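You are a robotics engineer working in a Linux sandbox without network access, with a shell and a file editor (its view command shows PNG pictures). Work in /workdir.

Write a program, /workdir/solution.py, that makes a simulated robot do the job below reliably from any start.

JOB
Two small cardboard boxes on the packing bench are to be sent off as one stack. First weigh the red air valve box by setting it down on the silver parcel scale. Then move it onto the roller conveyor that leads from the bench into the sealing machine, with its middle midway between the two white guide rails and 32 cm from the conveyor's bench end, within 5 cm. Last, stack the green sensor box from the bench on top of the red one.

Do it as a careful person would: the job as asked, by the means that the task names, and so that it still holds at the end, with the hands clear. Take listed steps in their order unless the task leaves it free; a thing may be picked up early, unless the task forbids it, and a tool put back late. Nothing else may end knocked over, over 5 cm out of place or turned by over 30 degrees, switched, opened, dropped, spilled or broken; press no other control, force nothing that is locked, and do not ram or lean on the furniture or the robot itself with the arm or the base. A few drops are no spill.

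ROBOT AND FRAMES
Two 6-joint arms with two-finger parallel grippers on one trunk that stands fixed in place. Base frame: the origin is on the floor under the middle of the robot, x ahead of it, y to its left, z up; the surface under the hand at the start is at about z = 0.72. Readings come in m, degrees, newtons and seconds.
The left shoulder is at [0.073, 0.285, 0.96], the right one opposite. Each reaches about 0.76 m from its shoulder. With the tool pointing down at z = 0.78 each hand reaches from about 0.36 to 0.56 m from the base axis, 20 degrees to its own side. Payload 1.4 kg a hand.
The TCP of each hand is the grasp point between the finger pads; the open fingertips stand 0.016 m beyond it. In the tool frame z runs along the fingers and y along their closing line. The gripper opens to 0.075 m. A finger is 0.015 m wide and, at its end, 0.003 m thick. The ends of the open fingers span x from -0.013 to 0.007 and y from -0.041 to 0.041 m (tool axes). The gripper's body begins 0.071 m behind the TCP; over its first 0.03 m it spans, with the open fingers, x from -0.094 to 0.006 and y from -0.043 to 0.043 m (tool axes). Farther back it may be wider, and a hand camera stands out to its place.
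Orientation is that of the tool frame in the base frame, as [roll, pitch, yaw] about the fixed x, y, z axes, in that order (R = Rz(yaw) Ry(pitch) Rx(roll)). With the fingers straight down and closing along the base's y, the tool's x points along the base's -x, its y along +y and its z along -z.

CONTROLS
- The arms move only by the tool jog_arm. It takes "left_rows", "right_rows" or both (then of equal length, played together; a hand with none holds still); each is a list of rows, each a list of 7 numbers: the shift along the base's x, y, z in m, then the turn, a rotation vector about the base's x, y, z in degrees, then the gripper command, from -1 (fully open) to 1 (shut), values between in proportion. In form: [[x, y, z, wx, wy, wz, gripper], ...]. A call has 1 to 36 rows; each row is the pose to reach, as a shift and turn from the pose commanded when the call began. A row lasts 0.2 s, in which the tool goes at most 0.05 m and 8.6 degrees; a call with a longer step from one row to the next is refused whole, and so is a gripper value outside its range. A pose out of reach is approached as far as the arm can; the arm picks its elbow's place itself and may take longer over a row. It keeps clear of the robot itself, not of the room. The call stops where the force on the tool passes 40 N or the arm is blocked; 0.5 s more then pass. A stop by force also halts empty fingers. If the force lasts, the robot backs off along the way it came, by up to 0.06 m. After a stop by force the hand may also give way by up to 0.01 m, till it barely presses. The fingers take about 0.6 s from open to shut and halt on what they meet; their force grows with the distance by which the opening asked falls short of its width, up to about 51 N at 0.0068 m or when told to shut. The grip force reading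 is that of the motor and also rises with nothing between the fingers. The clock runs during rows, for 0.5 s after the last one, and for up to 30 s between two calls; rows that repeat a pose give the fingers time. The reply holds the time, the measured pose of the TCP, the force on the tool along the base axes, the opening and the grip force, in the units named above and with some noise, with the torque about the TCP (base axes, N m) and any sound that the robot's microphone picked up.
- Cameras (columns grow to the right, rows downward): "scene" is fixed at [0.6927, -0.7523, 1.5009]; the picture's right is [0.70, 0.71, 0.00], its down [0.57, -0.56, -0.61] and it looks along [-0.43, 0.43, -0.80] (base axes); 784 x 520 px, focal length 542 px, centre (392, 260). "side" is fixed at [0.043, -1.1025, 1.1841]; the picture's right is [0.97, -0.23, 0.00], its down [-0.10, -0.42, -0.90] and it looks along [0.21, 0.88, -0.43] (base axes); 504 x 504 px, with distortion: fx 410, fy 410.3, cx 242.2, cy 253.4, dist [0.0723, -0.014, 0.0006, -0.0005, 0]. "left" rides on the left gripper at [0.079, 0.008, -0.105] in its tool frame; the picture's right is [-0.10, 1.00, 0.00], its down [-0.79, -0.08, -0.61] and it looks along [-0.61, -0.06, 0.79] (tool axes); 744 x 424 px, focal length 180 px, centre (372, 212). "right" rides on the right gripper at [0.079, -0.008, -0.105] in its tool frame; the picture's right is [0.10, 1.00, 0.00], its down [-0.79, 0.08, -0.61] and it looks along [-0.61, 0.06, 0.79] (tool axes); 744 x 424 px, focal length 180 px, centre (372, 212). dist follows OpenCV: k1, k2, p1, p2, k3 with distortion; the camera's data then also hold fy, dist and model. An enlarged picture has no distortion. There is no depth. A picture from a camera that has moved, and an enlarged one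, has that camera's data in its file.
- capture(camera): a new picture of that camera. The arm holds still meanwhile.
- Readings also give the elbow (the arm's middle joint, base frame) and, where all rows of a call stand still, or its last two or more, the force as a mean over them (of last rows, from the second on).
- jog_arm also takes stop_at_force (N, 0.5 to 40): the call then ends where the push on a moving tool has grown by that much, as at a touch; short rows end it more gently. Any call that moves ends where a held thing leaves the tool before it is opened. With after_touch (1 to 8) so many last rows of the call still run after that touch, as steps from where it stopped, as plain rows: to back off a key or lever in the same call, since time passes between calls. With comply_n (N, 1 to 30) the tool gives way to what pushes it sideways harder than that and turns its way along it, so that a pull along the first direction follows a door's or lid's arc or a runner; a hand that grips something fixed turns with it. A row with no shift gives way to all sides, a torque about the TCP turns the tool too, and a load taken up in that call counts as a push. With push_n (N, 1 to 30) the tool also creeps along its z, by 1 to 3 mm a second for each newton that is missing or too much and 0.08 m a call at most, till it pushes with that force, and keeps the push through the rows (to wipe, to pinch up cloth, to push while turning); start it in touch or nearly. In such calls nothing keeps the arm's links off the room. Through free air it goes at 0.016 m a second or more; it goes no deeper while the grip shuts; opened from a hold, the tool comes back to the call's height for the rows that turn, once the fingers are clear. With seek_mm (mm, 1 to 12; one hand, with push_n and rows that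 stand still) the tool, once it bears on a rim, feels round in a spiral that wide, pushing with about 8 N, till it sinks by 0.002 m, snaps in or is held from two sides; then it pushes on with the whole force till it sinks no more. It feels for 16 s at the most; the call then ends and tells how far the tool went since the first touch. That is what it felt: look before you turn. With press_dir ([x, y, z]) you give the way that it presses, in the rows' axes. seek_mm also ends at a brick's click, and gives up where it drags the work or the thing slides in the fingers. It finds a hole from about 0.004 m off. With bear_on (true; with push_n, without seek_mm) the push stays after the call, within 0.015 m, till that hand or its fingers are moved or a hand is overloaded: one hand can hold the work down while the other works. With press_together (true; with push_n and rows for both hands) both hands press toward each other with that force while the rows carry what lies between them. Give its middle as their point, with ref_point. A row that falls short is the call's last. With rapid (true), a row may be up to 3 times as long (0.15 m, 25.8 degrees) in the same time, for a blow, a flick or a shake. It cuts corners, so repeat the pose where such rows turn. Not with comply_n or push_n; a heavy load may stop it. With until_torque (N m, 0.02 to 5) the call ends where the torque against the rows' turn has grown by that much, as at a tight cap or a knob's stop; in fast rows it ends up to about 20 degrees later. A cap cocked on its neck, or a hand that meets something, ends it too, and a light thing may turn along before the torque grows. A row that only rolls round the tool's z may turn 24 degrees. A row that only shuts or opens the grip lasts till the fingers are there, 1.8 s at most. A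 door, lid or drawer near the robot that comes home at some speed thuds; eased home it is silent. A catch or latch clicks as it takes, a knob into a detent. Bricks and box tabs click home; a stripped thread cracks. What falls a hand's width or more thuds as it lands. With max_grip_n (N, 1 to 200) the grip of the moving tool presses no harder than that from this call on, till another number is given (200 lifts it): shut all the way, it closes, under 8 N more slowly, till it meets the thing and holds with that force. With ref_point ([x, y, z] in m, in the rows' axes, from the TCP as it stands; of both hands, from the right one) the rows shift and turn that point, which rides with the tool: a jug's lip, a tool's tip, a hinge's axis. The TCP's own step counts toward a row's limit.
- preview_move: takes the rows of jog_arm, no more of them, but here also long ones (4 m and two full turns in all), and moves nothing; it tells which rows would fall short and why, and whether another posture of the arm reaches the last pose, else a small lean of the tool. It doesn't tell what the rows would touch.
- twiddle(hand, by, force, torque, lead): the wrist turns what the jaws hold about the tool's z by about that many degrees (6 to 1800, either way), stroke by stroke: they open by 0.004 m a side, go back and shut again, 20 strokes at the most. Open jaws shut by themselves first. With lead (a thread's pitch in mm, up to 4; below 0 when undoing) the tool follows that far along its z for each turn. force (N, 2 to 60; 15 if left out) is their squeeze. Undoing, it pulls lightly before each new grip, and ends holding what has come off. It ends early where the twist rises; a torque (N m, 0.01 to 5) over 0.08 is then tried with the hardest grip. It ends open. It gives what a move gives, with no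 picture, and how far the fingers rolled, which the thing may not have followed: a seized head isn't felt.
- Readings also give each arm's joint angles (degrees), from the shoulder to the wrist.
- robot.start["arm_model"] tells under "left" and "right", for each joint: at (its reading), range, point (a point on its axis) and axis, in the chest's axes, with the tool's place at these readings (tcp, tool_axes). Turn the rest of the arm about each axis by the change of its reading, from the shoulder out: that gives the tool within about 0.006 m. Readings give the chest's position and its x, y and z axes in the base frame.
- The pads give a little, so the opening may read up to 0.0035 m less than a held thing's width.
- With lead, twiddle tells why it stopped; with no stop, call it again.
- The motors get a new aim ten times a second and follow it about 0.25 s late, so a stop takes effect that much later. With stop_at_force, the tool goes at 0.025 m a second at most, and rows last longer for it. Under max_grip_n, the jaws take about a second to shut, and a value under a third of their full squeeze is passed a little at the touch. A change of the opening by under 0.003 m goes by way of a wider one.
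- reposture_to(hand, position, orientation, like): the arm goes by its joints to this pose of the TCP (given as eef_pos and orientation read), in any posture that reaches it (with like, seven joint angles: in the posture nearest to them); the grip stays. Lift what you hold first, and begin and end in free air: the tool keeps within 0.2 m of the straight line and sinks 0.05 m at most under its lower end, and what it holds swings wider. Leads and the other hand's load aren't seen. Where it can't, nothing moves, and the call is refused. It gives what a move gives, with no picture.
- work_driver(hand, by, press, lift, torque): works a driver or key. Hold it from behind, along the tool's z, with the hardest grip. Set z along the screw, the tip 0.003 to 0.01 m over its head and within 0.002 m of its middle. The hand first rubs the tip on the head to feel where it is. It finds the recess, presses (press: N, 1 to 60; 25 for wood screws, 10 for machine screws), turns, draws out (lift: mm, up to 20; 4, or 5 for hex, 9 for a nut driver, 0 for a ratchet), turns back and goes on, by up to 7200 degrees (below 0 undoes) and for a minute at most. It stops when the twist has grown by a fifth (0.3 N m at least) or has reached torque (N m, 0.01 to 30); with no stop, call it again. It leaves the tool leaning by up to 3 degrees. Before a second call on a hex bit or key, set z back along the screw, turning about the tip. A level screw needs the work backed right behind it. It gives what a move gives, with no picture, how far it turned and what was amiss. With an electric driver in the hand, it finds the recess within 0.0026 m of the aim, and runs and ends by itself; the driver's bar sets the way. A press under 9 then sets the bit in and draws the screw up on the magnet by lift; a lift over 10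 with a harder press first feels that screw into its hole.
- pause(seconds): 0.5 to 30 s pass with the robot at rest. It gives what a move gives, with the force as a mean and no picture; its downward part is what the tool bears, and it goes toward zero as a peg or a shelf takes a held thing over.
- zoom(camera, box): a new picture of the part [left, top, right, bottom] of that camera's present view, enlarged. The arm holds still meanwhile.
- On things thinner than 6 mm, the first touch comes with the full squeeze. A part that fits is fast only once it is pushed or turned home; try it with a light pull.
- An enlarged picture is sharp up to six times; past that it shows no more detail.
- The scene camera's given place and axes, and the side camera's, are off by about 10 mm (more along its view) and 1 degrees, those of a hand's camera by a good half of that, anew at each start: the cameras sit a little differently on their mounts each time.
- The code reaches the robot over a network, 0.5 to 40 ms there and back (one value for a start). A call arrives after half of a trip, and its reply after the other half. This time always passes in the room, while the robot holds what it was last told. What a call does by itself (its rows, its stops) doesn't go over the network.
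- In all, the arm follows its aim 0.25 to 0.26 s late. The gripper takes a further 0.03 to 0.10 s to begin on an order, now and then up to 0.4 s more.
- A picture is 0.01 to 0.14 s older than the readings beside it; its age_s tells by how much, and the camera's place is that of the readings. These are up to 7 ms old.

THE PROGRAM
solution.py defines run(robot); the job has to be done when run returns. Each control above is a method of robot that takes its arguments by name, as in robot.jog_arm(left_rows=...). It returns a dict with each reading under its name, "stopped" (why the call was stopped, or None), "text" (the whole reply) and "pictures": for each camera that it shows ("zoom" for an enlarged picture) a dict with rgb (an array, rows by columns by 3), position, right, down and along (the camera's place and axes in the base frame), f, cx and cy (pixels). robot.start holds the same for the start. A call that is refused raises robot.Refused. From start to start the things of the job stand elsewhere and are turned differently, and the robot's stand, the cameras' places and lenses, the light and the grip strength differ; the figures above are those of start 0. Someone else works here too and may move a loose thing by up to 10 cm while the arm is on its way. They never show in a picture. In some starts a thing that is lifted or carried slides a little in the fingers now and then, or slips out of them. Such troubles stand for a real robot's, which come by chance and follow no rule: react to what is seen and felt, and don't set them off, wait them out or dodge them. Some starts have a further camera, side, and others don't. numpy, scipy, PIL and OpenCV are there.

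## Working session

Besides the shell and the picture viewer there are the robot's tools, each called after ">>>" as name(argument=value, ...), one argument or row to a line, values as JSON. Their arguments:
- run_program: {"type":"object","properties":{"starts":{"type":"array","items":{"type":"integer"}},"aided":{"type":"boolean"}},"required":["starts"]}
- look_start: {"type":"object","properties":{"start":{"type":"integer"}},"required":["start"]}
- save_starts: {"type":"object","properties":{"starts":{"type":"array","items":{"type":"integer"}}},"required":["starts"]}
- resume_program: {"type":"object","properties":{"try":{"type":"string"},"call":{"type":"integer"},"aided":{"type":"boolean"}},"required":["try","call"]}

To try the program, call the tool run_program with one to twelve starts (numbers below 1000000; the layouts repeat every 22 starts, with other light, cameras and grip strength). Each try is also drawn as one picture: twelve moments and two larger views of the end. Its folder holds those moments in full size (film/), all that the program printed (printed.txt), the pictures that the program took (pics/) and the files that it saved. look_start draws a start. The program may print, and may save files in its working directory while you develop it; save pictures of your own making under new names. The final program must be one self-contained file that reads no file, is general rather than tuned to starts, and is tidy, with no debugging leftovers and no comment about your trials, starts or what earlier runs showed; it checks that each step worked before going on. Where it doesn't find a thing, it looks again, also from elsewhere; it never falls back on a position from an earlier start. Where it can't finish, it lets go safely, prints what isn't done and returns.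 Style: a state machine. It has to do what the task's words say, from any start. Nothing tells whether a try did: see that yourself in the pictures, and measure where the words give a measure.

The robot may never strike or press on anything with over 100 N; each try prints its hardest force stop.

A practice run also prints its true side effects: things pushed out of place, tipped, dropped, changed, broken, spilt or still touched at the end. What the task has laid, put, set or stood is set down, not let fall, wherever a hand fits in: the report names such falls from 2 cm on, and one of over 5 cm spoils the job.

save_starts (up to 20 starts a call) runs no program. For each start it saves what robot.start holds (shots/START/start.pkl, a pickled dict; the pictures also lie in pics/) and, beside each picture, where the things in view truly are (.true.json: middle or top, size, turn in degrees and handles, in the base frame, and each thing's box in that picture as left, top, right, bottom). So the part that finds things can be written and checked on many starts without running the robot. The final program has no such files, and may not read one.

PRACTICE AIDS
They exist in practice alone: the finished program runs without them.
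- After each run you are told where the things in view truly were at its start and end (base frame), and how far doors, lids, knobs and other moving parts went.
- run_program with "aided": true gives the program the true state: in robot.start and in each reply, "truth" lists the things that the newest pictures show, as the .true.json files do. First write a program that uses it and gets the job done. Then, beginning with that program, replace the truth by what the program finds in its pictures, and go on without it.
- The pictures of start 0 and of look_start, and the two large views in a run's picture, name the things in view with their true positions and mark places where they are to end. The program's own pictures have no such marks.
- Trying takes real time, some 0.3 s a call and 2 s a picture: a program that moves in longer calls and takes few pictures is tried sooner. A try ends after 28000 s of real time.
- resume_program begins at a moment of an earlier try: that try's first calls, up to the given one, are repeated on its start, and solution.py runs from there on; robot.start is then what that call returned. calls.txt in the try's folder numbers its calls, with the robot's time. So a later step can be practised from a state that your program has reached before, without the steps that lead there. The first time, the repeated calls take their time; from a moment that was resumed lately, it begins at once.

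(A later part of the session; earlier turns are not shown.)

```bash
cd /workdir; cat src/d_scale.py src/e_conveyor.py src/f_fingers.py src/g_linkage.py
```

```text
# --------------------------------------------------------------------------------------- scale

SCALE_Z = BENCH_Z + 0.018
SCALE_HALF = np.array([0.11, 0.085])    # the scale's frame lies in its top, x toward the display
DISPLAY, DISPLAY_HALF = np.array([0.086, 0.0, 0.0]), np.array([0.012, 0.03])
BUTTON, BUTTON_RADIUS = np.array([0.086, 0.055, 0.0]), 0.0095
PAN = np.array([-0.018, 0.0, 0.0])


def rounded_outline(centre, half, corner, count):
    """Points and normals along the straight parts of a rectangle with rounded corners."""
    a, b = half[0] * X, half[1] * Y
    sides = [line_points(centre + n - t + corner * unit(t), centre + n + t - corner * unit(t),
                         unit(n), count) for n, t in ((a, b), (-a, b), (b, a), (-b, a))]
    return tuple(map(np.concatenate, zip(*sides)))


RING = np.array([turn(Z * angle) @ X for angle in range(0, 360, 30)])
SCALE_EDGES = [rounded_outline(np.zeros(3), SCALE_HALF, 0.02, 24),
               rounded_outline(DISPLAY, DISPLAY_HALF, 0.003, 8),
               (BUTTON + BUTTON_RADIUS * RING, RING)]


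def scale_guesses(view, near, within, cell=0.003):
    """The poses at which the scale's edges best match the directions of those in the picture."""
    frame = Pose.level(near[0], near[1], SCALE_Z, 0)
    rgb, seen = view.plan(frame, within + 0.15, cell)
    dx, dy = (cv2.Sobel(np.log(rgb + 20), cv2.CV_32F, *order) / 8 for order in ((1, 0), (0, 1)))
    power = (dx * dx + dy * dy).sum(axis=2) + 0.03 ** 2
    directions = np.dstack([(dx * dx - dy * dy).sum(axis=2), (2 * dx * dy).sum(axis=2)])
    directions = cv2.GaussianBlur(directions * (seen / power)[..., None], (0, 0), 0.8)
    points, normals = map(np.concatenate, zip(*SCALE_EDGES))
    middle = int(0.14 / cell)
    ranked = []
    for yaw in range(0, 360, 4):
        u, v = np.rint((points @ turn(Z * yaw).T)[:, :2] / cell).astype(int).T + middle
        twice = 2 * (np.arctan2(normals[:, 1], normals[:, 0]) + np.radians(yaw))
        template = np.zeros((2 * middle + 1, 2 * middle + 1, 2), np.float32)
        np.add.at(template, (v, u), np.stack([np.cos(twice), np.sin(twice)], axis=1))
        match = cv2.matchTemplate(directions.astype(np.float32), template, cv2.TM_CCORR)
        _, score, _, place = cv2.minMaxLoc(match)
        x, y = (np.array(place) + middle - len(seen) // 2) * cell
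        ranked.append((score, frame @ Pose.level(x, y, 0, yaw)))
    peaks = [r for i, r in enumerate(ranked)
             if r[0] >= max(ranked[i - 1][0], ranked[(i + 1) % len(ranked)][0])]
    return [pose for _, pose in sorted(peaks, key=lambda r: -r[0])[:6]]


def refine_scale(view, guess):
    def measure(pose, reach):
        for (points, normals), kind, sign in zip(SCALE_EDGES, ("step", "step", "drop"), (1, 1, -1)):
            yield edges_across(view, pose, points, sign * normals, reach, kind)

    per_metre = view.f / view.depth(guess.p)
    reaches = [max(length * per_metre, 2.5) for length in (0.012, 0.008, 0.005, 0.003)]
    return Sighting(*fit_edges(view, guess, measure, reaches, resting_prior(view, guess)))


def likeness_to_scale(view, pose):
    """From 0 to 1: whether an outline is mostly seen and holds a green display and a dark button."""
    def colour(points):
        points = points[view.sees(pose.apply(points), 1)]
        if len(points) < 4:
            return None
        return np.median(View.sample(view.rgb, view.project(pose.apply(points))[None])[0], axis=0)

    display = colour(rounded_outline(DISPLAY, 0.8 * DISPLAY_HALF, 0.001, 6)[0])
    button, around = (colour(BUTTON + share * BUTTON_RADIUS * RING) for share in (0.7, 1.5))
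    greenness = 0.0 if display is None else 1 - (display[0] + display[2]) / (2 * display[1] + 1)
    darkness = 0.0 if button is None or around is None else 1 - button.sum() / (around.sum() + 1)
    marks = np.clip(greenness / 0.05, 0, 1) * (greenness < 0.25) + np.clip(darkness / 0.25, 0, 1)
    shown = np.mean(view.sees(pose.apply(SCALE_EDGES[0][0]), 2))
    return min(marks / 1.3, 1) * min(shown / 0.6, 1)


def find_scale(view, near, within):
    fits = [refine_scale(view, guess) for guess in scale_guesses(view, near, within)
            if view.shows(guess.p)]
    return best_of(Sighting(fit.pose, fit.quality * likeness_to_scale(view, fit.pose)) for fit in fits)


# ------------------------------------------------------------------------------------ conveyor

# The conveyor's frame lies in the roller tops at the bench end, midway between the guide rails,
# with x toward the bench.
ROLLER_Z = 0.72
ROLLER_PITCH, ROLLER_RADIUS = 0.0615, 0.022
ROLLERS = -0.037 - ROLLER_PITCH * np.arange(9)
BENCH_END = line_points([-0.005, -0.25, 0.002], [-0.005, 0.2, 0.002], -X, 40)
RAIL_X = np.array([-0.55, -0.50, -0.34, -0.025])
RAIL_Y = np.array([0.166, 0.167, 0.198, 0.212])
RAIL_HALF, RAIL_LOW, RAIL_HIGH = 0.004, 0.011, 0.039
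GOAL = np.array([-0.32, 0.0, 0.0])


def roller_outlines(eye, places):
    """Points and normals along the far side of each roller, as seen from a place."""
    lines = []
    for x in places:
        axis = np.array([x, 0, -ROLLER_RADIUS])
        sight = (axis - eye) * [1, 0, 1]
        away = np.copysign(1, sight[0])
        lean = 90 + np.degrees(np.arcsin(min(ROLLER_RADIUS / np.linalg.norm(sight), 1)))
        edge = axis + ROLLER_RADIUS * turn(-away * lean * Y) @ unit(sight)
        lines.append(line_points(edge - 0.15 * Y, edge + 0.15 * Y, away * X, 9))
    return tuple(map(np.concatenate, zip(*lines)))


def rail_outline(eye, side):
    """Points and normals along both outlines of one guide rail, as seen from a place."""
    x = np.linspace(RAIL_X[0] + 0.01, RAIL_X[-1] - 0.01, 44)
    y = side * np.interp(x, RAIL_X, RAIL_Y)
    points = [np.stack([x, y + face * RAIL_HALF,
                        np.where(face * (eye[1] - y) > RAIL_HALF, RAIL_LOW, RAIL_HIGH)], axis=1)
              for face in (-1, 1)]
    return np.concatenate(points), np.repeat([-Y, Y], len(x), axis=0)


def guess_conveyor(view, near, within, bench, cell=0.005):
    """The pose at which a field of evenly spaced stripes ends, toward a place on the bench."""
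    def stripes(frame):
        rgb, seen = view.plan(frame.shifted(-0.01 * Z), within + 0.35, cell)
        light = np.log(rgb.mean(axis=2) + 15)
        return (light - cv2.GaussianBlur(light, (0, 0), 0.025 / cell)) * seen, seen

    detail, _ = stripes(Pose.level(near[0], near[1], ROLLER_Z, 0))
    fx, fy = np.meshgrid(*[np.fft.fftfreq(1024, cell)] * 2)
    spectrum = np.abs(np.fft.fft2(np.tanh(detail / 0.2), fx.shape))
    peak = np.argmax(spectrum * (np.abs(np.hypot(fx, fy) * ROLLER_PITCH - 1) < 0.12))
    template = np.ones((int(0.52 / cell), int(0.7 / cell)), np.float32)
    template[:, int(0.55 / cell):] = -2
    guesses = []
    for flip in (0, 180):
        frame = Pose.level(near[0], near[1], ROLLER_Z, heading([fx.flat[peak], fy.flat[peak]]) + flip)
        detail, seen = stripes(frame)
        wave = detail * np.exp(2j * np.pi * np.arange(len(seen)) * cell / ROLLER_PITCH)
        blur = (0.015 / cell, 0.025 / cell)
        share = np.abs(ndimage.gaussian_filter(wave, blur)) / np.sqrt(
            ndimage.gaussian_filter(detail ** 2, blur) + 0.05 ** 2)
        striped = np.clip((share - 0.35) / 0.15, -0.5, 1) * seen
        match = cv2.matchTemplate(striped.astype(np.float32), template, cv2.TM_CCORR)
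        x, y = (np.array(cv2.minMaxLoc(match)[3]) - len(seen) // 2) * cell + [0.53, 0.31]
        guesses.append(frame @ Pose.level(x, y, 0, 0))
    return max(guesses, key=lambda pose: pose.inverse().apply(bench)[0])


def refine_conveyor(view, guess, roughly=True):
    """Fits the rollers, then finds the rails along them and, for a rough guess, the bench end."""
    def rollers(pose, reach, places=ROLLERS):
        outlines = roller_outlines(pose.inverse().apply(view.camera.p), places)
        return [edges_across(view, pose, *outlines, reach, "drop")]

    def rails(pose, reach):
        eye = pose.inverse().apply(view.camera.p)
        return [edges_across(view, pose, *rail_outline(eye, side), reach, "drop") for side in (-1, 1)]

    def whole(pose, reach):
        bench_end = edges_across(view, pose, *BENCH_END, reach, "drop")
        return rollers(pose, reach) + [bench_end] + rails(pose, reach)

    def support(parts, within=1.6):
        return np.array([np.sum((np.abs(offsets) < within) * weights) / max(len(weights), 20)
                         for _, _, offsets, weights in parts])

    def slid(pose, axis, shifts):
        return [pose.shifted(pose.R @ axis * shift) for shift in shifts]

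    def fit(start, measure, reaches):
        return fit_edges(view, start, measure, reaches, lambda pose: np.append(
            level(pose), (pose.p - start.p) @ start.R[:, 1] / 0.01))

    def ending_at(pose):
        pose = max(slid(pose, Y, np.arange(-0.15, 0.15, 0.004) / (1 if roughly else 5)),
                   key=lambda option: support(rails(option, 3), 2).sum())
        pose, _ = fit(pose, whole, reaches[1:])
        shares = support(whole(pose, 3))
        beyond = support(rollers(pose, 4, ROLLERS[:2] + 2 * ROLLER_PITCH), 3)[0]
        return Sighting(pose, float(shares @ [0.2, 0.25, 0.275, 0.275] - 0.3 * beyond))

    level = resting_prior(view, guess)
    per_metre = view.f / np.linalg.norm(guess.apply(GOAL / 2) - view.camera.p)
    reaches = [max(length * per_metre, 2.5) for length in (0.02, 0.014, 0.008, 0.005)]
    fitted, _ = max((fit(start, rollers, reaches) for start in slid(guess, X, (-0.02, 0, 0.02))),
                    key=lambda result: result[1])
    return best_of(map(ending_at, slid(fitted, X, ROLLER_PITCH * np.arange(-2, 3) if roughly else [0])))


def find_conveyor(view, near, within, bench):
    return refine_conveyor(view, guess_conveyor(view, near, within, bench))


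# ------------------------------------------------------------------------------------- fingers

# The outline of a finger as its camera sees it: (tool x, distance from the pad, tool z).
FINGER_EDGE = np.array([
    [-42.5, 1, -33], [-33.5, 1, -19], [-23, 1, -2], [-13, 1, 10], [-8.5, 1, 15], [2.5, 1, 15.5],
    [3.5, 3, 15], [3.5, 7, -4], [3.5, 9, -13], [3.5, 14.5, -28], [3.5, 24, -50], [3.5, 26, -56]]) / 1000
FINGER_FOOT = np.array([[0.005, 0.025, -0.075], [-0.06, 0, -0.075], [-0.09, 0, -0.047]])
GRIPPER_FRONT = rectangle([-0.044, 0, -0.066], 0.05 * X, 0.046 * Y)


def on_finger(points, side, opening):
    return (points + [0, opening / 2, 0]) * [1, side, 1]


def hide_hand(view, tool, opening):
    """Marks the pixels of a hand camera's view that show its own gripper."""
    for side in (-1, 1):
        for part in (FINGER_EDGE[1:9], np.vstack([FINGER_EDGE[[0, 1, 8, 9, 10, 11]], FINGER_FOOT])):
            view.hide(tool.apply(on_finger(part, side, opening)))
    view.hide(tool.apply(np.vstack([GRIPPER_FRONT, GRIPPER_FRONT - 0.08 * Z])))


def fit_fingers(view, opening):
    """The pose of the dark fingers in a view whose camera is given in the tool's frame."""
    points, outward = [], []
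    for side in (-1, 1):
        edge = on_finger(FINGER_EDGE, side, opening)
        pixels = view.project(edge)
        for i in (0, 1, 2, 3, 6, 7, 8, 9):
            normal = side * unit(pixels[i + 1] - pixels[i])[::-1] * [1, -1]
            points += [edge[i] + share * (edge[i + 1] - edge[i]) for share in (0.1, 0.3, 0.5, 0.7, 0.9)]
            outward += [normal] * 5
    points, outward = np.array(points), np.array(outward)
    darkness = -60 * np.log(cv2.GaussianBlur(view.grey, (0, 0), 0.7) + 10)
    shifts = np.array(list(itertools.product(np.arange(-0.018, 0.0181, 0.0015), repeat=3)))
    pixels = view.project(points + shifts[:, None])
    contrast = View.sample(darkness, pixels - 2 * outward) - View.sample(darkness, pixels + 2 * outward)
    guess = Pose(shifts[np.argmax(np.clip(contrast, -15, 40).sum(axis=1))], np.eye(3))

    def measure(pose, reach):
        offsets, drop = find_edges(darkness, view.project(pose.apply(points)), outward, reach)
        yield points, outward, offsets, np.clip((drop - 5) / 20, 0, 1)

    return Sighting(*fit_edges(view, guess, measure, (4, 3, 3),
                               lambda pose: np.append(rotvec(pose.R) / 0.3, pose.p / 0.01)))


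# ---------------------------------------------------------------------------------------- arms

FULLY_OPEN = 0.075
GRIP_FORCE, GUARD_FORCE = 30, 22
DOWN = np.diag([-1.0, 1.0, -1.0])               # fingers down, closing along y
WRIST_TO_TCP = np.array([0.044, 0.0, 0.1663])   # in tool axes
SHOULDER_OFFSET, UPPER_ARM, FOREARM, WRIST_LINK = 0.02, 0.264, 0.2522, 0.074
FOREARM_BEND = np.arctan2(0.06, 0.245)
JOINT_LOW = np.array([-140, -80, 0, -84, 8, -110])
JOINT_HIGH = np.array([140, 112, 168, 84, 172, 110])


class Linkage:
    """The kinematics of one arm.  Joint angles count as the right arm's do."""

    def __init__(self, base):
        self.base = np.array(base, float)

    def solve(self, pose):
        """Joint angles for tool poses, and how far the arm is from being stretched."""
        def dot(a, b):
            return np.sum(a * b, axis=-1)

        wrist = pose.p - pose.R @ WRIST_TO_TCP - self.base
        azimuth = np.arctan2(wrist[..., 1], wrist[..., 0])
        out = np.stack([np.cos(azimuth), np.sin(azimuth), 0 * azimuth], axis=-1)
        across = np.cross(Z, out)
        x, z = pose.R[..., 0], pose.R[..., 2]
        lean = np.arctan2(dot(z, out), -z[..., 2])
        r = dot(wrist, out) - WRIST_LINK * np.sin(lean) - SHOULDER_OFFSET
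        h = wrist[..., 2] + WRIST_LINK * np.cos(lean)
        span = np.hypot(r, h)
        bend = np.arccos(np.clip(
            (span ** 2 - UPPER_ARM ** 2 - FOREARM ** 2) / (2 * UPPER_ARM * FOREARM), -1, 1))
        shoulder = np.arctan2(r, h) - np.arctan2(FOREARM * np.sin(bend),
                                                 UPPER_ARM + FOREARM * np.cos(bend))
        elbow = bend + FOREARM_BEND
        inward = -np.cos(lean)[..., None] * out - np.sin(lean)[..., None] * Z
        joints = [azimuth, shoulder, elbow, np.pi - lean - shoulder - elbow,
                  np.arccos(np.clip(dot(z, across), -1, 1)),
                  np.arctan2(dot(np.cross(inward, x), z), dot(inward, x))]
        return np.degrees(np.stack(joints, axis=-1)), UPPER_ARM + FOREARM - span

    def pose(self, joints):
        azimuth, shoulder, elbow, wrist, swing, roll = joints
        upper = turn(Y * shoulder)
        fore = turn(Y * (shoulder + elbow - np.degrees(FOREARM_BEND)))
        hand = turn(Y * (shoulder + elbow + wrist))
        R = hand @ turn(X * (swing - 90)) @ turn(Z * roll)
        p = (SHOULDER_OFFSET * X + UPPER_ARM * upper[:, 2] + FOREARM * fore[:, 2]
             + WRIST_LINK * hand[:, 2] + R @ WRIST_TO_TCP)
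        return Pose(self.base, turn(Z * azimuth)) @ Pose(p, R)

    def spare(self, pose):
        """The reach to spare at tool poses; below zero where they cannot be taken."""
        joints, slack = self.solve(pose)
        return np.where(np.all((joints > JOINT_LOW) & (joints < JOINT_HIGH), axis=-1), slack, -1.0)

    def within_reach(self, pose, spare):
        """The pose, drawn toward the shoulder if it lies too far out, and down if too high."""
        inward = np.outer(np.arange(0, 0.2, 0.005), unit((self.base - pose.p) * [1, 1, 0]))
        for drop in np.arange(0, max(pose.p[2] - 0.85, 0.001), 0.01):
            options = Pose(pose.p + inward - drop * Z, np.tile(pose.R, (len(inward), 1, 1)))
            feasible = self.spare(options) >= spare
            if feasible.any():
                return options[feasible.argmax()]
        return pose

    def sweep(self, start, end):
        """Poses from start to end by way of the joints, at an evenly changing height."""
        first, last = (self.solve(pose)[0] for pose in (start, end))
        shares = np.linspace(0, 1, 3 + int(np.abs(last - first).max() / 4))[1:-1]
        poses = [self.pose(first + share * (last - first)) for share in shares]
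        for pose, share in zip(poses, shares):
            pose.p[2] = start.p[2] + share * (end.p[2] - start.p[2])
        return [self.within_reach(pose, 0.002) for pose in poses] + [end]
```

```bash
cd /workdir; cat src/h_arm.py src/i_planning.py src/j_world.py
```

```text
class Blocked(Exception):
    """A move ended before its last pose."""


class Arm:
    """One arm with its gripper and its camera.

    The hand hangs a little off its readings.  Its tilt and its sag are learnt from things at rest
    in its pictures, and the poses that this class takes and gives are corrected for them.
    """

    def __init__(self, robot, hand, parking_heading):
        self.robot, self.hand, start = robot, hand, robot.start
        waist, shoulder = start["arm_model"][hand]["point"][:2]
        self.linkage = Linkage(np.add(start["chest position"], [waist[0], waist[1], shoulder[2]]))
        self.parking = self.stretched(parking_heading, 0.22, 0.99)
        self.read(start)
        self.grip = -1.0
        self.tilt, self.knows_tilt, self.sag = np.zeros(3), False, 0.0
        self.mount = self.reading.inverse() @ View(start["pictures"][hand]).camera
        self.fingers = Sighting(HOME, 0.0)

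    def read(self, reply):
        angles = Rotation.from_euler("xyz", reply[self.hand + "_orientation"], degrees=True)
        self.reading = Pose(reply[self.hand + "_eef_pos"], angles.as_matrix())
        self.opening = reply[self.hand + "_opening"]
        self.upward_force = reply[self.hand + "_wrist_force"][2]
        return reply["stopped"]

    def stretched(self, direction, length, z, pitch=0):
        """The pose with the hand that far from the shoulder, its fingers pitched outward."""
        place = self.linkage.base * [1, 1, 0] + turn(Z * direction) @ [length, 0, z]
        return Pose(place, turn(Z * direction) @ turn(-Y * pitch) @ DOWN)

    def facing(self, place):
        return turn(np.multiply.outer(heading(place - self.linkage.base), Z))

    @property
    def pose(self):
        return self.as_true(self.reading)

    def as_true(self, pose):
        return Pose(pose.p - self.sag * Z, turn(self.facing(pose.p) @ self.tilt) @ pose.R)

    def as_read(self, pose):
        return Pose(pose.p + self.sag * Z, turn(-self.facing(pose.p) @ self.tilt) @ pose.R)

    def spare(self, pose):
        return self.linkage.spare(self.as_read(pose))

    def within_reach(self, pose, spare=0.006):
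        return self.as_true(self.linkage.within_reach(self.as_read(pose), spare))

    def sweep(self, start, end):
        return [self.as_true(pose) for pose in self.linkage.sweep(self.as_read(start), self.as_read(end))]

    def learn(self, seen, view, height=None):
        """Learns from a thing that should lie level, at a height; returns its pose set right."""
        correction, pivot = levelling(seen), self.pose.p
        if np.linalg.norm(rotvec(correction)) > (4.5 if self.knows_tilt else 9):
            return seen
        self.tilt, self.knows_tilt = self.tilt + self.facing(pivot).T @ rotvec(correction), True
        seen = seen.turned(correction, pivot)
        excess = 0.0 if height is None else seen.p[2] - height
        excess *= abs(self.sag + excess) < 0.014
        self.sag += excess
        view.camera = view.camera.turned(correction, pivot).shifted(-excess * Z)
        return seen.shifted(-excess * Z)

    def look(self):
        view = View(self.robot.capture(camera=self.hand)["pictures"][self.hand])
        self.reading = view.camera @ self.mount.inverse()
        if self.fingers.quality < 0.95 and self.opening > FULLY_OPEN - 0.002:
            view.camera = self.mount
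            self.fingers = best_of([self.fingers, fit_fingers(view, self.opening)])
        view.camera = self.pose @ self.fingers.pose.inverse() @ self.mount
        view.doubt = 0.01, 4
        hide_hand(view, self.pose, self.opening)
        return view

    def jog(self, poses, **options):
        here = self.reading
        rows = [[*map(float, pose.p - here.p), *map(float, rotvec(pose.R @ here.R.T)), self.grip]
                for pose in poses]
        return self.read(self.robot.jog_arm(**{self.hand + "_rows": rows}, **options))

    def follow(self, path, step=0.03, within=0.015, **options):
        """Moves through poses by a step for each row, and makes up for the lag of the soft joints."""
        poses = spaced([self.reading] + [self.as_read(pose) for pose in path], step, 200 * step)
        batches = [poses[i:i + 26] for i in range(0, len(poses), 26)]
        for count, batch in enumerate(batches + [poses[-1:]] * 3):
            if count >= len(batches) and self.reading.is_near(poses[-1], within, 1 + 250 * within):
                return
            stopped = self.jog(spaced([self.reading, batch[0]], 0.045, 8) + batch[1:], **options)
            if stopped or not self.reading.is_near(batch[-1], 0.07, 15):
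                raise Blocked(stopped or "the arm fell short")
        if not self.reading.is_near(poses[-1], within + 0.012, 8):
            raise Blocked("the arm fell short")

    def lower(self, pose):
        """Creeps down to a pose, until it is reached or the hand bears on something."""
        free = self.upward_force
        for _ in range(4):
            stopped = self.jog(spaced([self.reading, self.as_read(pose)], 0.004, 1)[:36],
                               stop_at_force=GUARD_FORCE)
            if stopped or self.pose.p[2] < pose.p[2] + 0.005 or self.upward_force > free + 8:
                return

    def set_grip(self, grip, **options):
        self.grip = float(grip)
        self.jog([self.reading] * 3, **options)

    def wait(self, seconds):
        self.read(self.robot.pause(seconds=seconds))


def spaced(path, length, angle):
    """Evenly spaced poses along a path, at most that length and that angle apart."""
    legs = [(b.p - a.p, rotvec(b.R @ a.R.T)) for a, b in zip(path, path[1:])]
    ends = np.cumsum([0] + [max(np.linalg.norm(shift) / length, np.linalg.norm(spin) / angle, 1e-6)
                            for shift, spin in legs])
    poses = []
    for at in np.linspace(0, ends[-1], int(np.ceil(ends[-1])) + 1)[1:]:
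        i = min(np.searchsorted(ends, at), len(legs)) - 1
        share = (at - ends[i]) / (ends[i + 1] - ends[i])
        poses.append(Pose(path[i].p + share * legs[i][0], turn(share * legs[i][1]) @ path[i].R))
    return poses


# ------------------------------------------------------------------------------------ planning

@dataclass
class Block:
    """An obstacle: a rectangle, and all that lies under it."""
    frame: Pose
    half: tuple
    top: float
    headroom: float = 0.005

    def clearance(self, points):
        """How far to its side each point is; infinite for those that pass over it."""
        beyond = np.abs((points - self.frame.p) @ self.frame.R[:, :2]) - self.half
        aside = np.linalg.norm(np.maximum(beyond, 0), axis=-1) + np.minimum(beyond.max(axis=-1), 0)
        return np.where(points[..., 2] > self.top + self.headroom, np.inf, aside)


CROSSBEAM = Block(Pose.level(0.041, 0, 0, 0), (0.123, 0.437), 0.857, 0.015)     # carries the robot's arms


def wire(corners, spacing=0.02):
    """Points along a line through corners."""
    corners = np.array(corners, float)
    return np.concatenate([np.linspace(a, b, 2 + int(np.linalg.norm(b - a) / spacing))[1:]
                           for a, b in zip(corners, corners[1:])])


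def hand_outline(opening):
    """Points along the edges of the fingers, the gripper's body and the camera, in the tool's frame."""
    y = opening / 2
    half = wire([[-0.094, 0, -0.06], [-0.09, y + 0.009, -0.047], [-0.03, y + 0.008, -0.018],
                 [-0.011, y + 0.004, 0.016], [0.006, y + 0.004, 0.016], [0.006, y + 0.013, -0.025],
                 [0.006, y + 0.026, -0.055], [0.006, 0.046, -0.066], [0.006, 0.045, -0.1],
                 [0.095, 0.022, -0.105], [0.095, 0.022, -0.14], [-0.044, 0.04, -0.166],
                 [-0.094, 0.043, -0.1], [-0.094, 0.046, -0.066]], 0.025)
    return np.vstack([half, half * [1, -1, 1]])


HAND, SHUT_HAND = hand_outline(FULLY_OPEN), hand_outline(0)


def footprint(half):
    corners = rectangle(-half[2] * Z, half[0] * X, half[1] * Y)
    return wire([*corners, corners[0]])


def clearance(poses, points, obstacles):
    """The least distance from the obstacles of points that ride with each of the poses."""
    placed = poses.apply(points)
    return np.min([block.clearance(placed).min(axis=-1) for block in obstacles], axis=0)


def raised(tool, height):
    """The pose from which the fingers slide down on a box, between upright and along themselves."""
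    way = Z - tool.R[..., 2] * [0.6, 0.6, 0]
    way = way - tool.R[..., 1] * np.sum(way * tool.R[..., 1], axis=-1, keepdims=True)
    return tool.shifted(height * way / way[..., 2:])


@dataclass
class Options:
    """Poses to choose from, and what each costs."""
    poses: Pose
    costs: np.ndarray

    @staticmethod
    def of(pairs):
        poses, costs = zip(*pairs)
        return Options(Pose.stack(poses), np.array(costs, float))

    def __add__(self, other):
        return Options(Pose(np.concatenate([self.poses.p, other.poses.p]),
                            np.concatenate([self.poses.R, other.poses.R])),
                       np.concatenate([self.costs, other.costs]))

    def both_ways(self):
        return self + Options(self.poses @ HALF_TURN, self.costs)


def grasps(half, roll=0):
    """Tool poses across a box's width in its resting frame, the fingertips just off the ground."""
    options = []
    for pitch, offset in itertools.product((*range(-20, 51, 10), 55), (0.3, 0, -0.2, -0.4, -0.7)):
        R = turn(X * roll) @ turn(-Y * pitch) @ DOWN
        z = max(0.009 - half[2] - (HAND @ R[2]).min(), half[2] - 0.026)
        cost = abs(pitch - 2) / 80 + max(pitch - 45, 0) / 12 + abs(offset) + 3 * offset ** 2 + abs(roll) / 12
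        options.append((Pose([offset * half[0], 0, z], R), cost))
    return Options.of(options)


def effort(arm, tools, obstacles, hand=HAND):
    """The cost of bringing the hand down to tool poses; infinite where that cannot be done."""
    spare = np.minimum(arm.spare(tools), arm.spare(raised(tools, 0.05)) + 0.003)
    costs = np.where(spare > 0.006, 30 * np.maximum(0.03 - spare, 0), np.inf)
    feasible = np.isfinite(costs)
    room = clearance(tools[feasible], hand, obstacles)
    costs[feasible] += np.where(room > -0.002, 150 * np.maximum(0.016 - room, 0), np.inf)
    return costs


def placing_costs(arm, holds, targets, obstacles):
    """For each target and each hold, the cost of setting the box down there."""
    return effort(arm, targets.poses[:, None] @ holds[None], obstacles) + targets.costs[:, None]


def onward_costs(arms, half, places, targets, obstacles):
    """For each place, the least cost of taking a box from there to a target in one go."""
    holds, best = grasps(half), np.inf
    for arm in arms:
        placing = placing_costs(arm, holds.poses, targets.both_ways(), obstacles).min(axis=0)
        for frames in (places, places @ HALF_TURN):
            picking = effort(arm, frames[:, None] @ holds.poses[None], obstacles)
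            best = np.minimum(best, (picking + holds.costs + placing).min(axis=1))
    return best


@dataclass
class Pick:
    cost: float
    arm: Arm
    hold: Pose      # the tool's pose in the box's frame


def plan_pick(arms, box, pose, targets, obstacles):
    """The best way to pick a box up so that it can be set down on one of the targets."""
    frame, half = box.resting(pose)
    picks = []
    for arm in arms:
        placing = placing_costs(arm, grasps(half).poses, targets.both_ways(), obstacles).min(axis=0)
        for side, roll in itertools.product((frame, frame @ HALF_TURN), range(-10, 11, 5)):
            holds = grasps(half, roll)
            tools = side @ holds.poses
            way = np.abs(arm.linkage.solve(tools)[0] - arm.linkage.solve(arm.reading)[0]).max(axis=-1)
            costs = effort(arm, tools, obstacles) + holds.costs + placing + np.minimum(way, 100) / 300
            picks.append(Pick(costs.min(), arm, pose.inverse() @ tools[costs.argmin()]))
    return min(picks, key=lambda pick: pick.cost)


def hooks(edge, outward):
    """Poses in which the shut fingers reach down over a point on a box's top edge."""
    ways = itertools.product(range(-40, 41, 20), (0, 20, 35, 45, 50, 55, 60, 65), (0, -90, 90),
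                             (0.018, 0.012, 0.006))
    yaw, pitch, spin, beyond = np.array(list(ways)).T[..., None]
    R = turn((heading(outward) + yaw) * Z) @ turn(-pitch * Y) @ DOWN @ turn(spin * Z)
    slant = np.radians(pitch + 13 * (spin != 0))      # the fingers' backs taper
    depth = np.minimum(beyond / np.cos(np.radians(yaw)) / np.tan(slant + 1e-3), 0.018)
    tips = edge + (beyond + 0.003) * outward - (depth - 0.003) * Z
    costs = np.abs(yaw) / 80 + np.abs(pitch - 30) / 50 + np.abs(spin) / 120 + 120 * (0.018 - beyond)
    return Options(Pose(tips - 0.015 * R[..., 2], R), costs[:, 0])


@dataclass
class Drag:
    cost: float
    arm: Arm
    hook: Pose      # the tool's pose, with its place taken from the box's middle
    shift: np.ndarray


def plan_drag(arms, box, pose, shifts, costs, obstacles):
    """The best way to hook a box by its far side and to draw it along by one of the shifts."""
    (frame, half), drags = box.resting(pose), [Drag(np.inf, None, None, None)]
    for shift, cost in sorted(zip(shifts, costs), key=lambda option: option[1]):
        if cost > min(drag.cost for drag in drags):
            break
        back = -frame.R.T @ unit(shift)
        side = np.argmax(np.abs(back[:2]))
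        edge = frame.apply(back * half[side] / abs(back[side]) + half[2] * Z)
        options = hooks(edge, frame.R[:, side] * np.sign(back[side]))
        tools = options.poses
        free = tools.apply(SHUT_HAND)[..., 2].min(axis=1) > frame.p[2] - half[2] + 0.006
        for share in (0, 0.5):
            free &= clearance(tools.shifted(share * shift), SHUT_HAND, obstacles) > 0.005
        for arm in arms:
            spare = arm.spare(tools)
            totals = cost + options.costs + effort(arm, tools.shifted(shift), obstacles, SHUT_HAND)
            totals += np.where(free & (spare > 0.002), 60 * np.maximum(0.02 - spare, 0), np.inf)
            drags.append(Drag(totals.min(), arm, tools[totals.argmin()].shifted(-pose.p), shift))
    return min(drags, key=lambda drag: drag.cost)


# --------------------------------------------------------------------------- what is known so far

STOPOVER_COST = 2.0
GAP_AT_GOAL = ROLLERS[4] - ROLLER_PITCH / 2     # a box lies best across a gap between rollers


class World:
    """Where the things were last seen, and what follows from that."""

    def __init__(self):
        self.poses = dict.fromkeys((RED, GREEN, "scale", "conveyor"))
        self.clear_places = []      # places on the bench where a box has stood
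        self.weighed = False
        self.delivered = None       # where the red box was found to lie right on the conveyor

    @property
    def goal(self):
        return self.poses["conveyor"].apply(GOAL)

    def block(self, box):
        frame, half = box.resting(self.poses[box])
        return Block(Pose.level(*frame.p, frame.yaw), half[:2], frame.p[2] + half[2])

    def supports(self, box):
        """The things that a box can lie on."""
        blocks = [self.block(RED)] if box is not RED and self.poses[RED] is not None else []
        if self.poses["scale"] is not None:
            blocks.append(Block(self.poses["scale"], SCALE_HALF, SCALE_Z))
        return blocks

    def obstacles(self, box=None):
        """What the hand has to keep clear of while it deals with a box."""
        blocks = [CROSSBEAM] + self.supports(box)
        if box is not GREEN and self.poses[GREEN] is not None:
            blocks.append(self.block(GREEN))
        if self.poses["conveyor"] is not None:
            blocks += [Block(self.poses["conveyor"] @ Pose.level(-0.285, side * 0.205, 0, 0),
                             (0.27, 0.03), ROLLER_Z + RAIL_HIGH) for side in (-1, 1)]
        return blocks

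    def is_over_bench(self, place):
        conveyor = self.poses["conveyor"]
        return conveyor is None or conveyor.inverse().apply(place)[0] > 0

    def floor(self, box, place):
        """The height of what a box would rest on at a place."""
        below = [block.top for block in self.supports(box) if block.clearance(place * [1, 1, 0]) < 0]
        return max(below, default=BENCH_Z if self.is_over_bench(place) else ROLLER_Z)

    def settled(self, thing, pose):
        """A pose laid level, at the height that the thing has when it rests there."""
        R = levelling(pose) @ pose.R
        if isinstance(thing, Box):
            return Pose([*pose.p[:2], self.floor(thing, pose.p) + thing.height(R) / 2], R)
        return Pose([*pose.p[:2], SCALE_Z if thing == "scale" else ROLLER_Z], R)

    def note_clear_place(self, box):
        pose = self.poses[box]
        is_new = all(flat_distance(pose.p, place) > 0.06 for place in self.clear_places)
        if is_new and self.floor(box, pose.p) == BENCH_Z:
            self.clear_places.append(pose.p)

    def is_upright(self, box):
        return self.poses[box].lean < 25

    def rests_on(self, box, centre, within):
        pose = self.poses[box]
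        return (pose.lean < 8 and flat_distance(pose.p, centre) < within
                and abs(pose.p[2] - box.half[2] - centre[2]) < 0.013)

    def red_on_scale(self):
        return self.rests_on(RED, self.poses["scale"].apply(PAN), 0.035)

    def red_on_goal(self):
        return any(self.rests_on(RED, place, 0.035) for place in (self.goal, self.delivered)
                   if place is not None)

    def green_on_red(self, within=0.016):
        return self.rests_on(GREEN, self.poses[RED].apply(RED.half[2] * Z), within)

    def on_scale(self):
        pan = self.poses["scale"].apply(PAN) + RED.half[2] * Z
        shifts = [np.zeros(3)] + [0.015 * turn(Z * angle) @ X for angle in range(0, 360, 60)]
        return Options.of((Pose.level(*(pan + shift), yaw), 40 * np.linalg.norm(shift))
                          for shift in shifts for yaw in range(0, 180, 15))

    def on_conveyor(self):
        conveyor = self.poses["conveyor"]
        middle = Pose.level(*conveyor.p[:2], ROLLER_Z + RED.half[2], conveyor.yaw)
        return Options.of((middle @ Pose.level(GAP_AT_GOAL, y, 0, yaw), 45 * abs(y) + abs(yaw) / 50)
                          for y in np.linspace(-0.025, 0.025, 11) for yaw in range(-30, 31, 10))

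    def on_red(self):
        red = self.poses[RED]
        middle = Pose.level(*(red.p + (RED.half[2] + GREEN.half[2]) * Z), red.yaw)
        return Options.of((middle @ Pose.level(0, y, 0, yaw), 200 * abs(y) + abs(yaw) / 12)
                          for y in (-0.005, 0, 0.005) for yaw in range(-30, 31, 10))

    def is_free(self, box, half, places):
        """At which of these poses a box lies on the bench with room around it."""
        outline = footprint(half)
        inside = self.poses["conveyor"].inverse().apply(places.apply(outline))[..., 0].min(axis=-1)
        return (inside > 0.01) & (clearance(places, outline, self.obstacles(box)) > 0.012)

    def on_bench(self, box, half):
        steps = np.array([[x, y, 0] for x, y in itertools.product((-0.05, -0.025, 0, 0.025, 0.05), repeat=2)
                          if abs(x) + abs(y) < 0.06])
        spots = Options.of((Pose.level(*(place + step)[:2], BENCH_Z + half[2], yaw), 4 * np.abs(step).sum())
                           for place in self.clear_places for step in steps for yaw in range(0, 180, 15))
        free = self.is_free(box, half, spots.poses)
        return Options(spots.poses[free], spots.costs[free])

    def shifts(self, arms, box, targets):
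        """The free ways to slide a box, and what it costs to go on from where they end."""
        (frame, half), obstacles = box.resting(self.poses[box]), self.obstacles(box)
        shifts = np.array([length * turn(Z * (frame.yaw + side + slant)) @ X for side in range(0, 360, 90)
                           for slant in (-20, 0, 20) for length in (0.03, 0.06, 0.1, 0.14)])
        frames, outline = Pose.stack([frame] * len(shifts)), footprint(half)
        room = [clearance(frames.shifted(share * shifts), outline, obstacles) for share in (0, 0.3, 0.6, 1)]
        free = np.min(room, axis=0) > np.minimum(room[0], 0.012) - 0.002
        places = frames.shifted(shifts)
        if self.is_over_bench(frame.p):
            free &= self.is_free(box, half, places)
        costs = STOPOVER_COST + np.minimum(onward_costs(arms, half, places, targets, obstacles), 8)
        costs += 5 * np.min([np.linalg.norm(places.p - arm.linkage.base, axis=1)
                             - np.linalg.norm(frame.p - arm.linkage.base) for arm in arms], axis=0)
        return shifts[free], costs[free] + 4 * np.linalg.norm(shifts[free], axis=1)

    def targets(self, arms, box, destination):
        """Places for a box at its destination, and stopovers on the bench for a new grip."""
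        spots, obstacles = self.on_bench(box, box.half), self.obstacles(box)
        if destination == "bench":
            return spots
        final = {"scale": self.on_scale, "conveyor": self.on_conveyor, RED: self.on_red}[destination]()
        if destination == "scale":
            onward = onward_costs(arms, box.half, final.poses, self.on_conveyor(), obstacles)
            final.costs += np.minimum(onward, onward.min(initial=1) + STOPOVER_COST) / 2
        onward = onward_costs(arms, box.half, spots.poses, final, obstacles)
        return final + Options(spots.poses, spots.costs + STOPOVER_COST + np.minimum(onward, 20))
```

>>> run_program(
  starts=[12,14],
  aided=true,
)

```text
start 12: the program ran to its end; ended at 141 s after 114 calls; force stops 0; side effects: none; picture: runs/014_start12/film.png
truly, at the start (base frame, m): parts pack middle [0.485, -0.245, 0.747], turned 114.0 degrees; parcel scale pan top [0.562, -0.482, 0.74], turned 90.0 degrees; infeed conveyor top [0.125, -0.586, 0.72], turned 90.0 degrees; parts pack middle [0.683, -0.16, 0.742], turned -72.0 degrees; measuring jug middle [0.55, 0.13, 0.794], turned 70.0 degrees; fourth infeed roller middle [0.224, -0.618, 0.698], turned to 0.0 degrees (shut 0.0, open 360.0); third infeed roller middle [0.285, -0.618, 0.698], turned to 0.0 degrees (shut 0.0, open 360.0); fifth infeed roller middle [0.162, -0.618, 0.698], turned to 0.0 degrees (shut 0.0, open 360.0); second infeed roller middle [0.347, -0.618, 0.698], turned to 0.0 degrees (shut 0.0, open 360.0); sixth infeed roller middle [0.101, -0.618, 0.698], turned to 0.0 degrees (shut 0.0, open 360.0); first infeed roller middle [0.408, -0.618, 0.698], turned to 0.0 degrees (shut 0.0, open 360.0); seventh infeed roller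 middle [0.039, -0.618, 0.698], turned to 0.0 degrees (shut 0.0, open 360.0); parcel scale middle [0.58, -0.482, 0.731], turned 90.0 degrees; eighth infeed roller middle [-0.022, -0.618, 0.698], turned to 0.0 degrees (shut 0.0, open 360.0)
truly, at the end (base frame, m): parts pack middle [0.132, -0.58, 0.745], turned 2.0 degrees; parcel scale pan top [0.562, -0.482, 0.74], turned 90.0 degrees; infeed conveyor top [0.125, -0.586, 0.72], turned 90.0 degrees; parts pack middle [0.136, -0.581, 0.79], turned -178.0 degrees; pen pot middle [0.53, 0.54, 0.771], turned 90.0 degrees; third infeed roller middle [0.285, -0.618, 0.698], turned to 0.0 degrees (shut 0.0, open 360.0); parcel scale middle [0.58, -0.482, 0.731], turned 90.0 degrees; fourth infeed roller middle [0.224, -0.618, 0.698], turned to 0.0 degrees (shut 0.0, open 360.0); second infeed roller middle [0.347, -0.618, 0.698], turned to 0.0 degrees (shut 0.0, open 360.0)
truly, parts that move: fourth infeed roller turns from 0 (shut) to 360 (open) degrees: 0 at the start, 0 to 0 on the way, 0 at the end; third infeed roller turns from 0 (shut) to 360 (open) degrees: 0 at the start, 0 to 0 on the way, 0 at the end; fifth infeed roller turns from 0 (shut) to 360 (open) degrees: 0 at the start, 0 to 0 on the way, -0 at the end; second infeed roller turns from 0 (shut) to 360 (open) degrees: 0 at the start, 0 to 0 on the way, 0 at the end; sixth infeed roller turns from 0 (shut) to 360 (open) degrees: 0 at the start, 0 to 0 on the way, -0 at the end; first infeed roller turns from 0 (shut) to 360 (open) degrees: 0 at the start, 0 to 0 on the way, 0 at the end; seventh infeed roller turns from 0 (shut) to 360 (open) degrees: 0 at the start, 0 to 0 on the way, 0 at the end; eighth infeed roller turns from 0 (shut) to 360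 (open) degrees: 0 at the start, 0 to 0 on the way, 0 at the end
The red box is weighed.
Done: the red box is weighed and lies on the conveyor, with the green box on top.

start 14: the program ran to its end; ended at 146 s after 120 calls; force stops 0; side effects: none; picture: runs/014_start14/film.png
truly, at the start (base frame, m): parts pack middle [0.414, -0.224, 0.747], turned 89.0 degrees; parcel scale pan top [0.512, -0.512, 0.74], turned 90.0 degrees; infeed conveyor top [0.075, -0.586, 0.72], turned 90.0 degrees; parts pack middle [0.638, -0.186, 0.742], turned -86.0 degrees; measuring jug middle [0.5, 0.13, 0.794], turned 70.0 degrees; third infeed roller middle [0.235, -0.618, 0.698], turned to 0.0 degrees (shut 0.0, open 360.0); second infeed roller middle [0.297, -0.618, 0.698], turned to 0.0 degrees (shut 0.0, open 360.0); fourth infeed roller middle [0.174, -0.618, 0.698], turned to 0.0 degrees (shut 0.0, open 360.0); first infeed roller middle [0.358, -0.618, 0.698], turned to 0.0 degrees (shut 0.0, open 360.0); fifth infeed roller middle [0.112, -0.618, 0.698], turned to 0.0 degrees (shut 0.0, open 360.0); parcel scale middle [0.53, -0.512, 0.731], turned 90.0 degrees; sixth infeed roller middle [0.051, -0.618, 0.698], turned to 0.0 degrees (shut 0.0, open 360.0); parcel scale tare button middle [0.616, -0.457, 0.741], slid to -0.0 (shut 0.0, open 0.002); seventh infeed roller middle [-0.011, -0.618, 0.698], turned to 0.0 degrees (shut 0.0, open 360.0)
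truly, at the end (base frame, m): parts pack middle [0.08, -0.591, 0.745], turned -2.0 degrees; parcel scale pan top [0.512, -0.512, 0.74], turned 90.0 degrees; infeed conveyor top [0.075, -0.586, 0.72], turned 90.0 degrees; parts pack middle [0.081, -0.595, 0.79], turned 177.0 degrees; pen pot middle [0.48, 0.54, 0.771], turned 90.0 degrees; spray bottle trigger middle [0.646, 0.507, 0.947], turned to -0.0 degrees (shut 0.0, open 20.0); parcel scale middle [0.53, -0.512, 0.731], turned 90.0 degrees; measuring jug middle [0.5, 0.13, 0.794], turned 70.0 degrees; second infeed roller middle [0.297, -0.618, 0.698], turned to 0.0 degrees (shut 0.0, open 360.0); third infeed roller middle [0.235, -0.618, 0.698], turned to 0.0 degrees (shut 0.0, open 360.0); first infeed roller middle [0.358, -0.618, 0.698], turned to 0.0 degrees (shut 0.0, open 360.0)
truly, parts that move: third infeed roller turns from 0 (shut) to 360 (open) degrees: 0 at the start, 0 to 0 on the way, 0 at the end; second infeed roller turns from 0 (shut) to 360 (open) degrees: 0 at the start, 0 to 0 on the way, 0 at the end; fourth infeed roller turns from 0 (shut) to 360 (open) degrees: 0 at the start, 0 to 0 on the way, 0 at the end; first infeed roller turns from 0 (shut) to 360 (open) degrees: 0 at the start, 0 to 0 on the way, 0 at the end; fifth infeed roller turns from 0 (shut) to 360 (open) degrees: 0 at the start, 0 to 0 on the way, 0 at the end; sixth infeed roller turns from 0 (shut) to 360 (open) degrees: 0 at the start, 0 to 0 on the way, 0 at the end; parcel scale tare button slides from 0 (shut) to 2 (open) mm: -0 at the start, -0 to -0 on the way, -0 at the end; seventh infeed roller turns from 0 (shut) to 360 (open) degrees: 0 at the start, 0 to 0 on the way, 0 at the end
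grasp: stopped in row 4 (right hand): the force on the tool changed by as much as was asked; the commanded pose now lies on the row's line, as far along as the tool got
grasp: stopped in row 3 (right hand): the force on the tool changed by as much as was asked; the commanded pose now lies on the row's line, as far along as the tool got
The red box is weighed.
Done: the red box is weighed and lies on the conveyor, with the green box on top.
```

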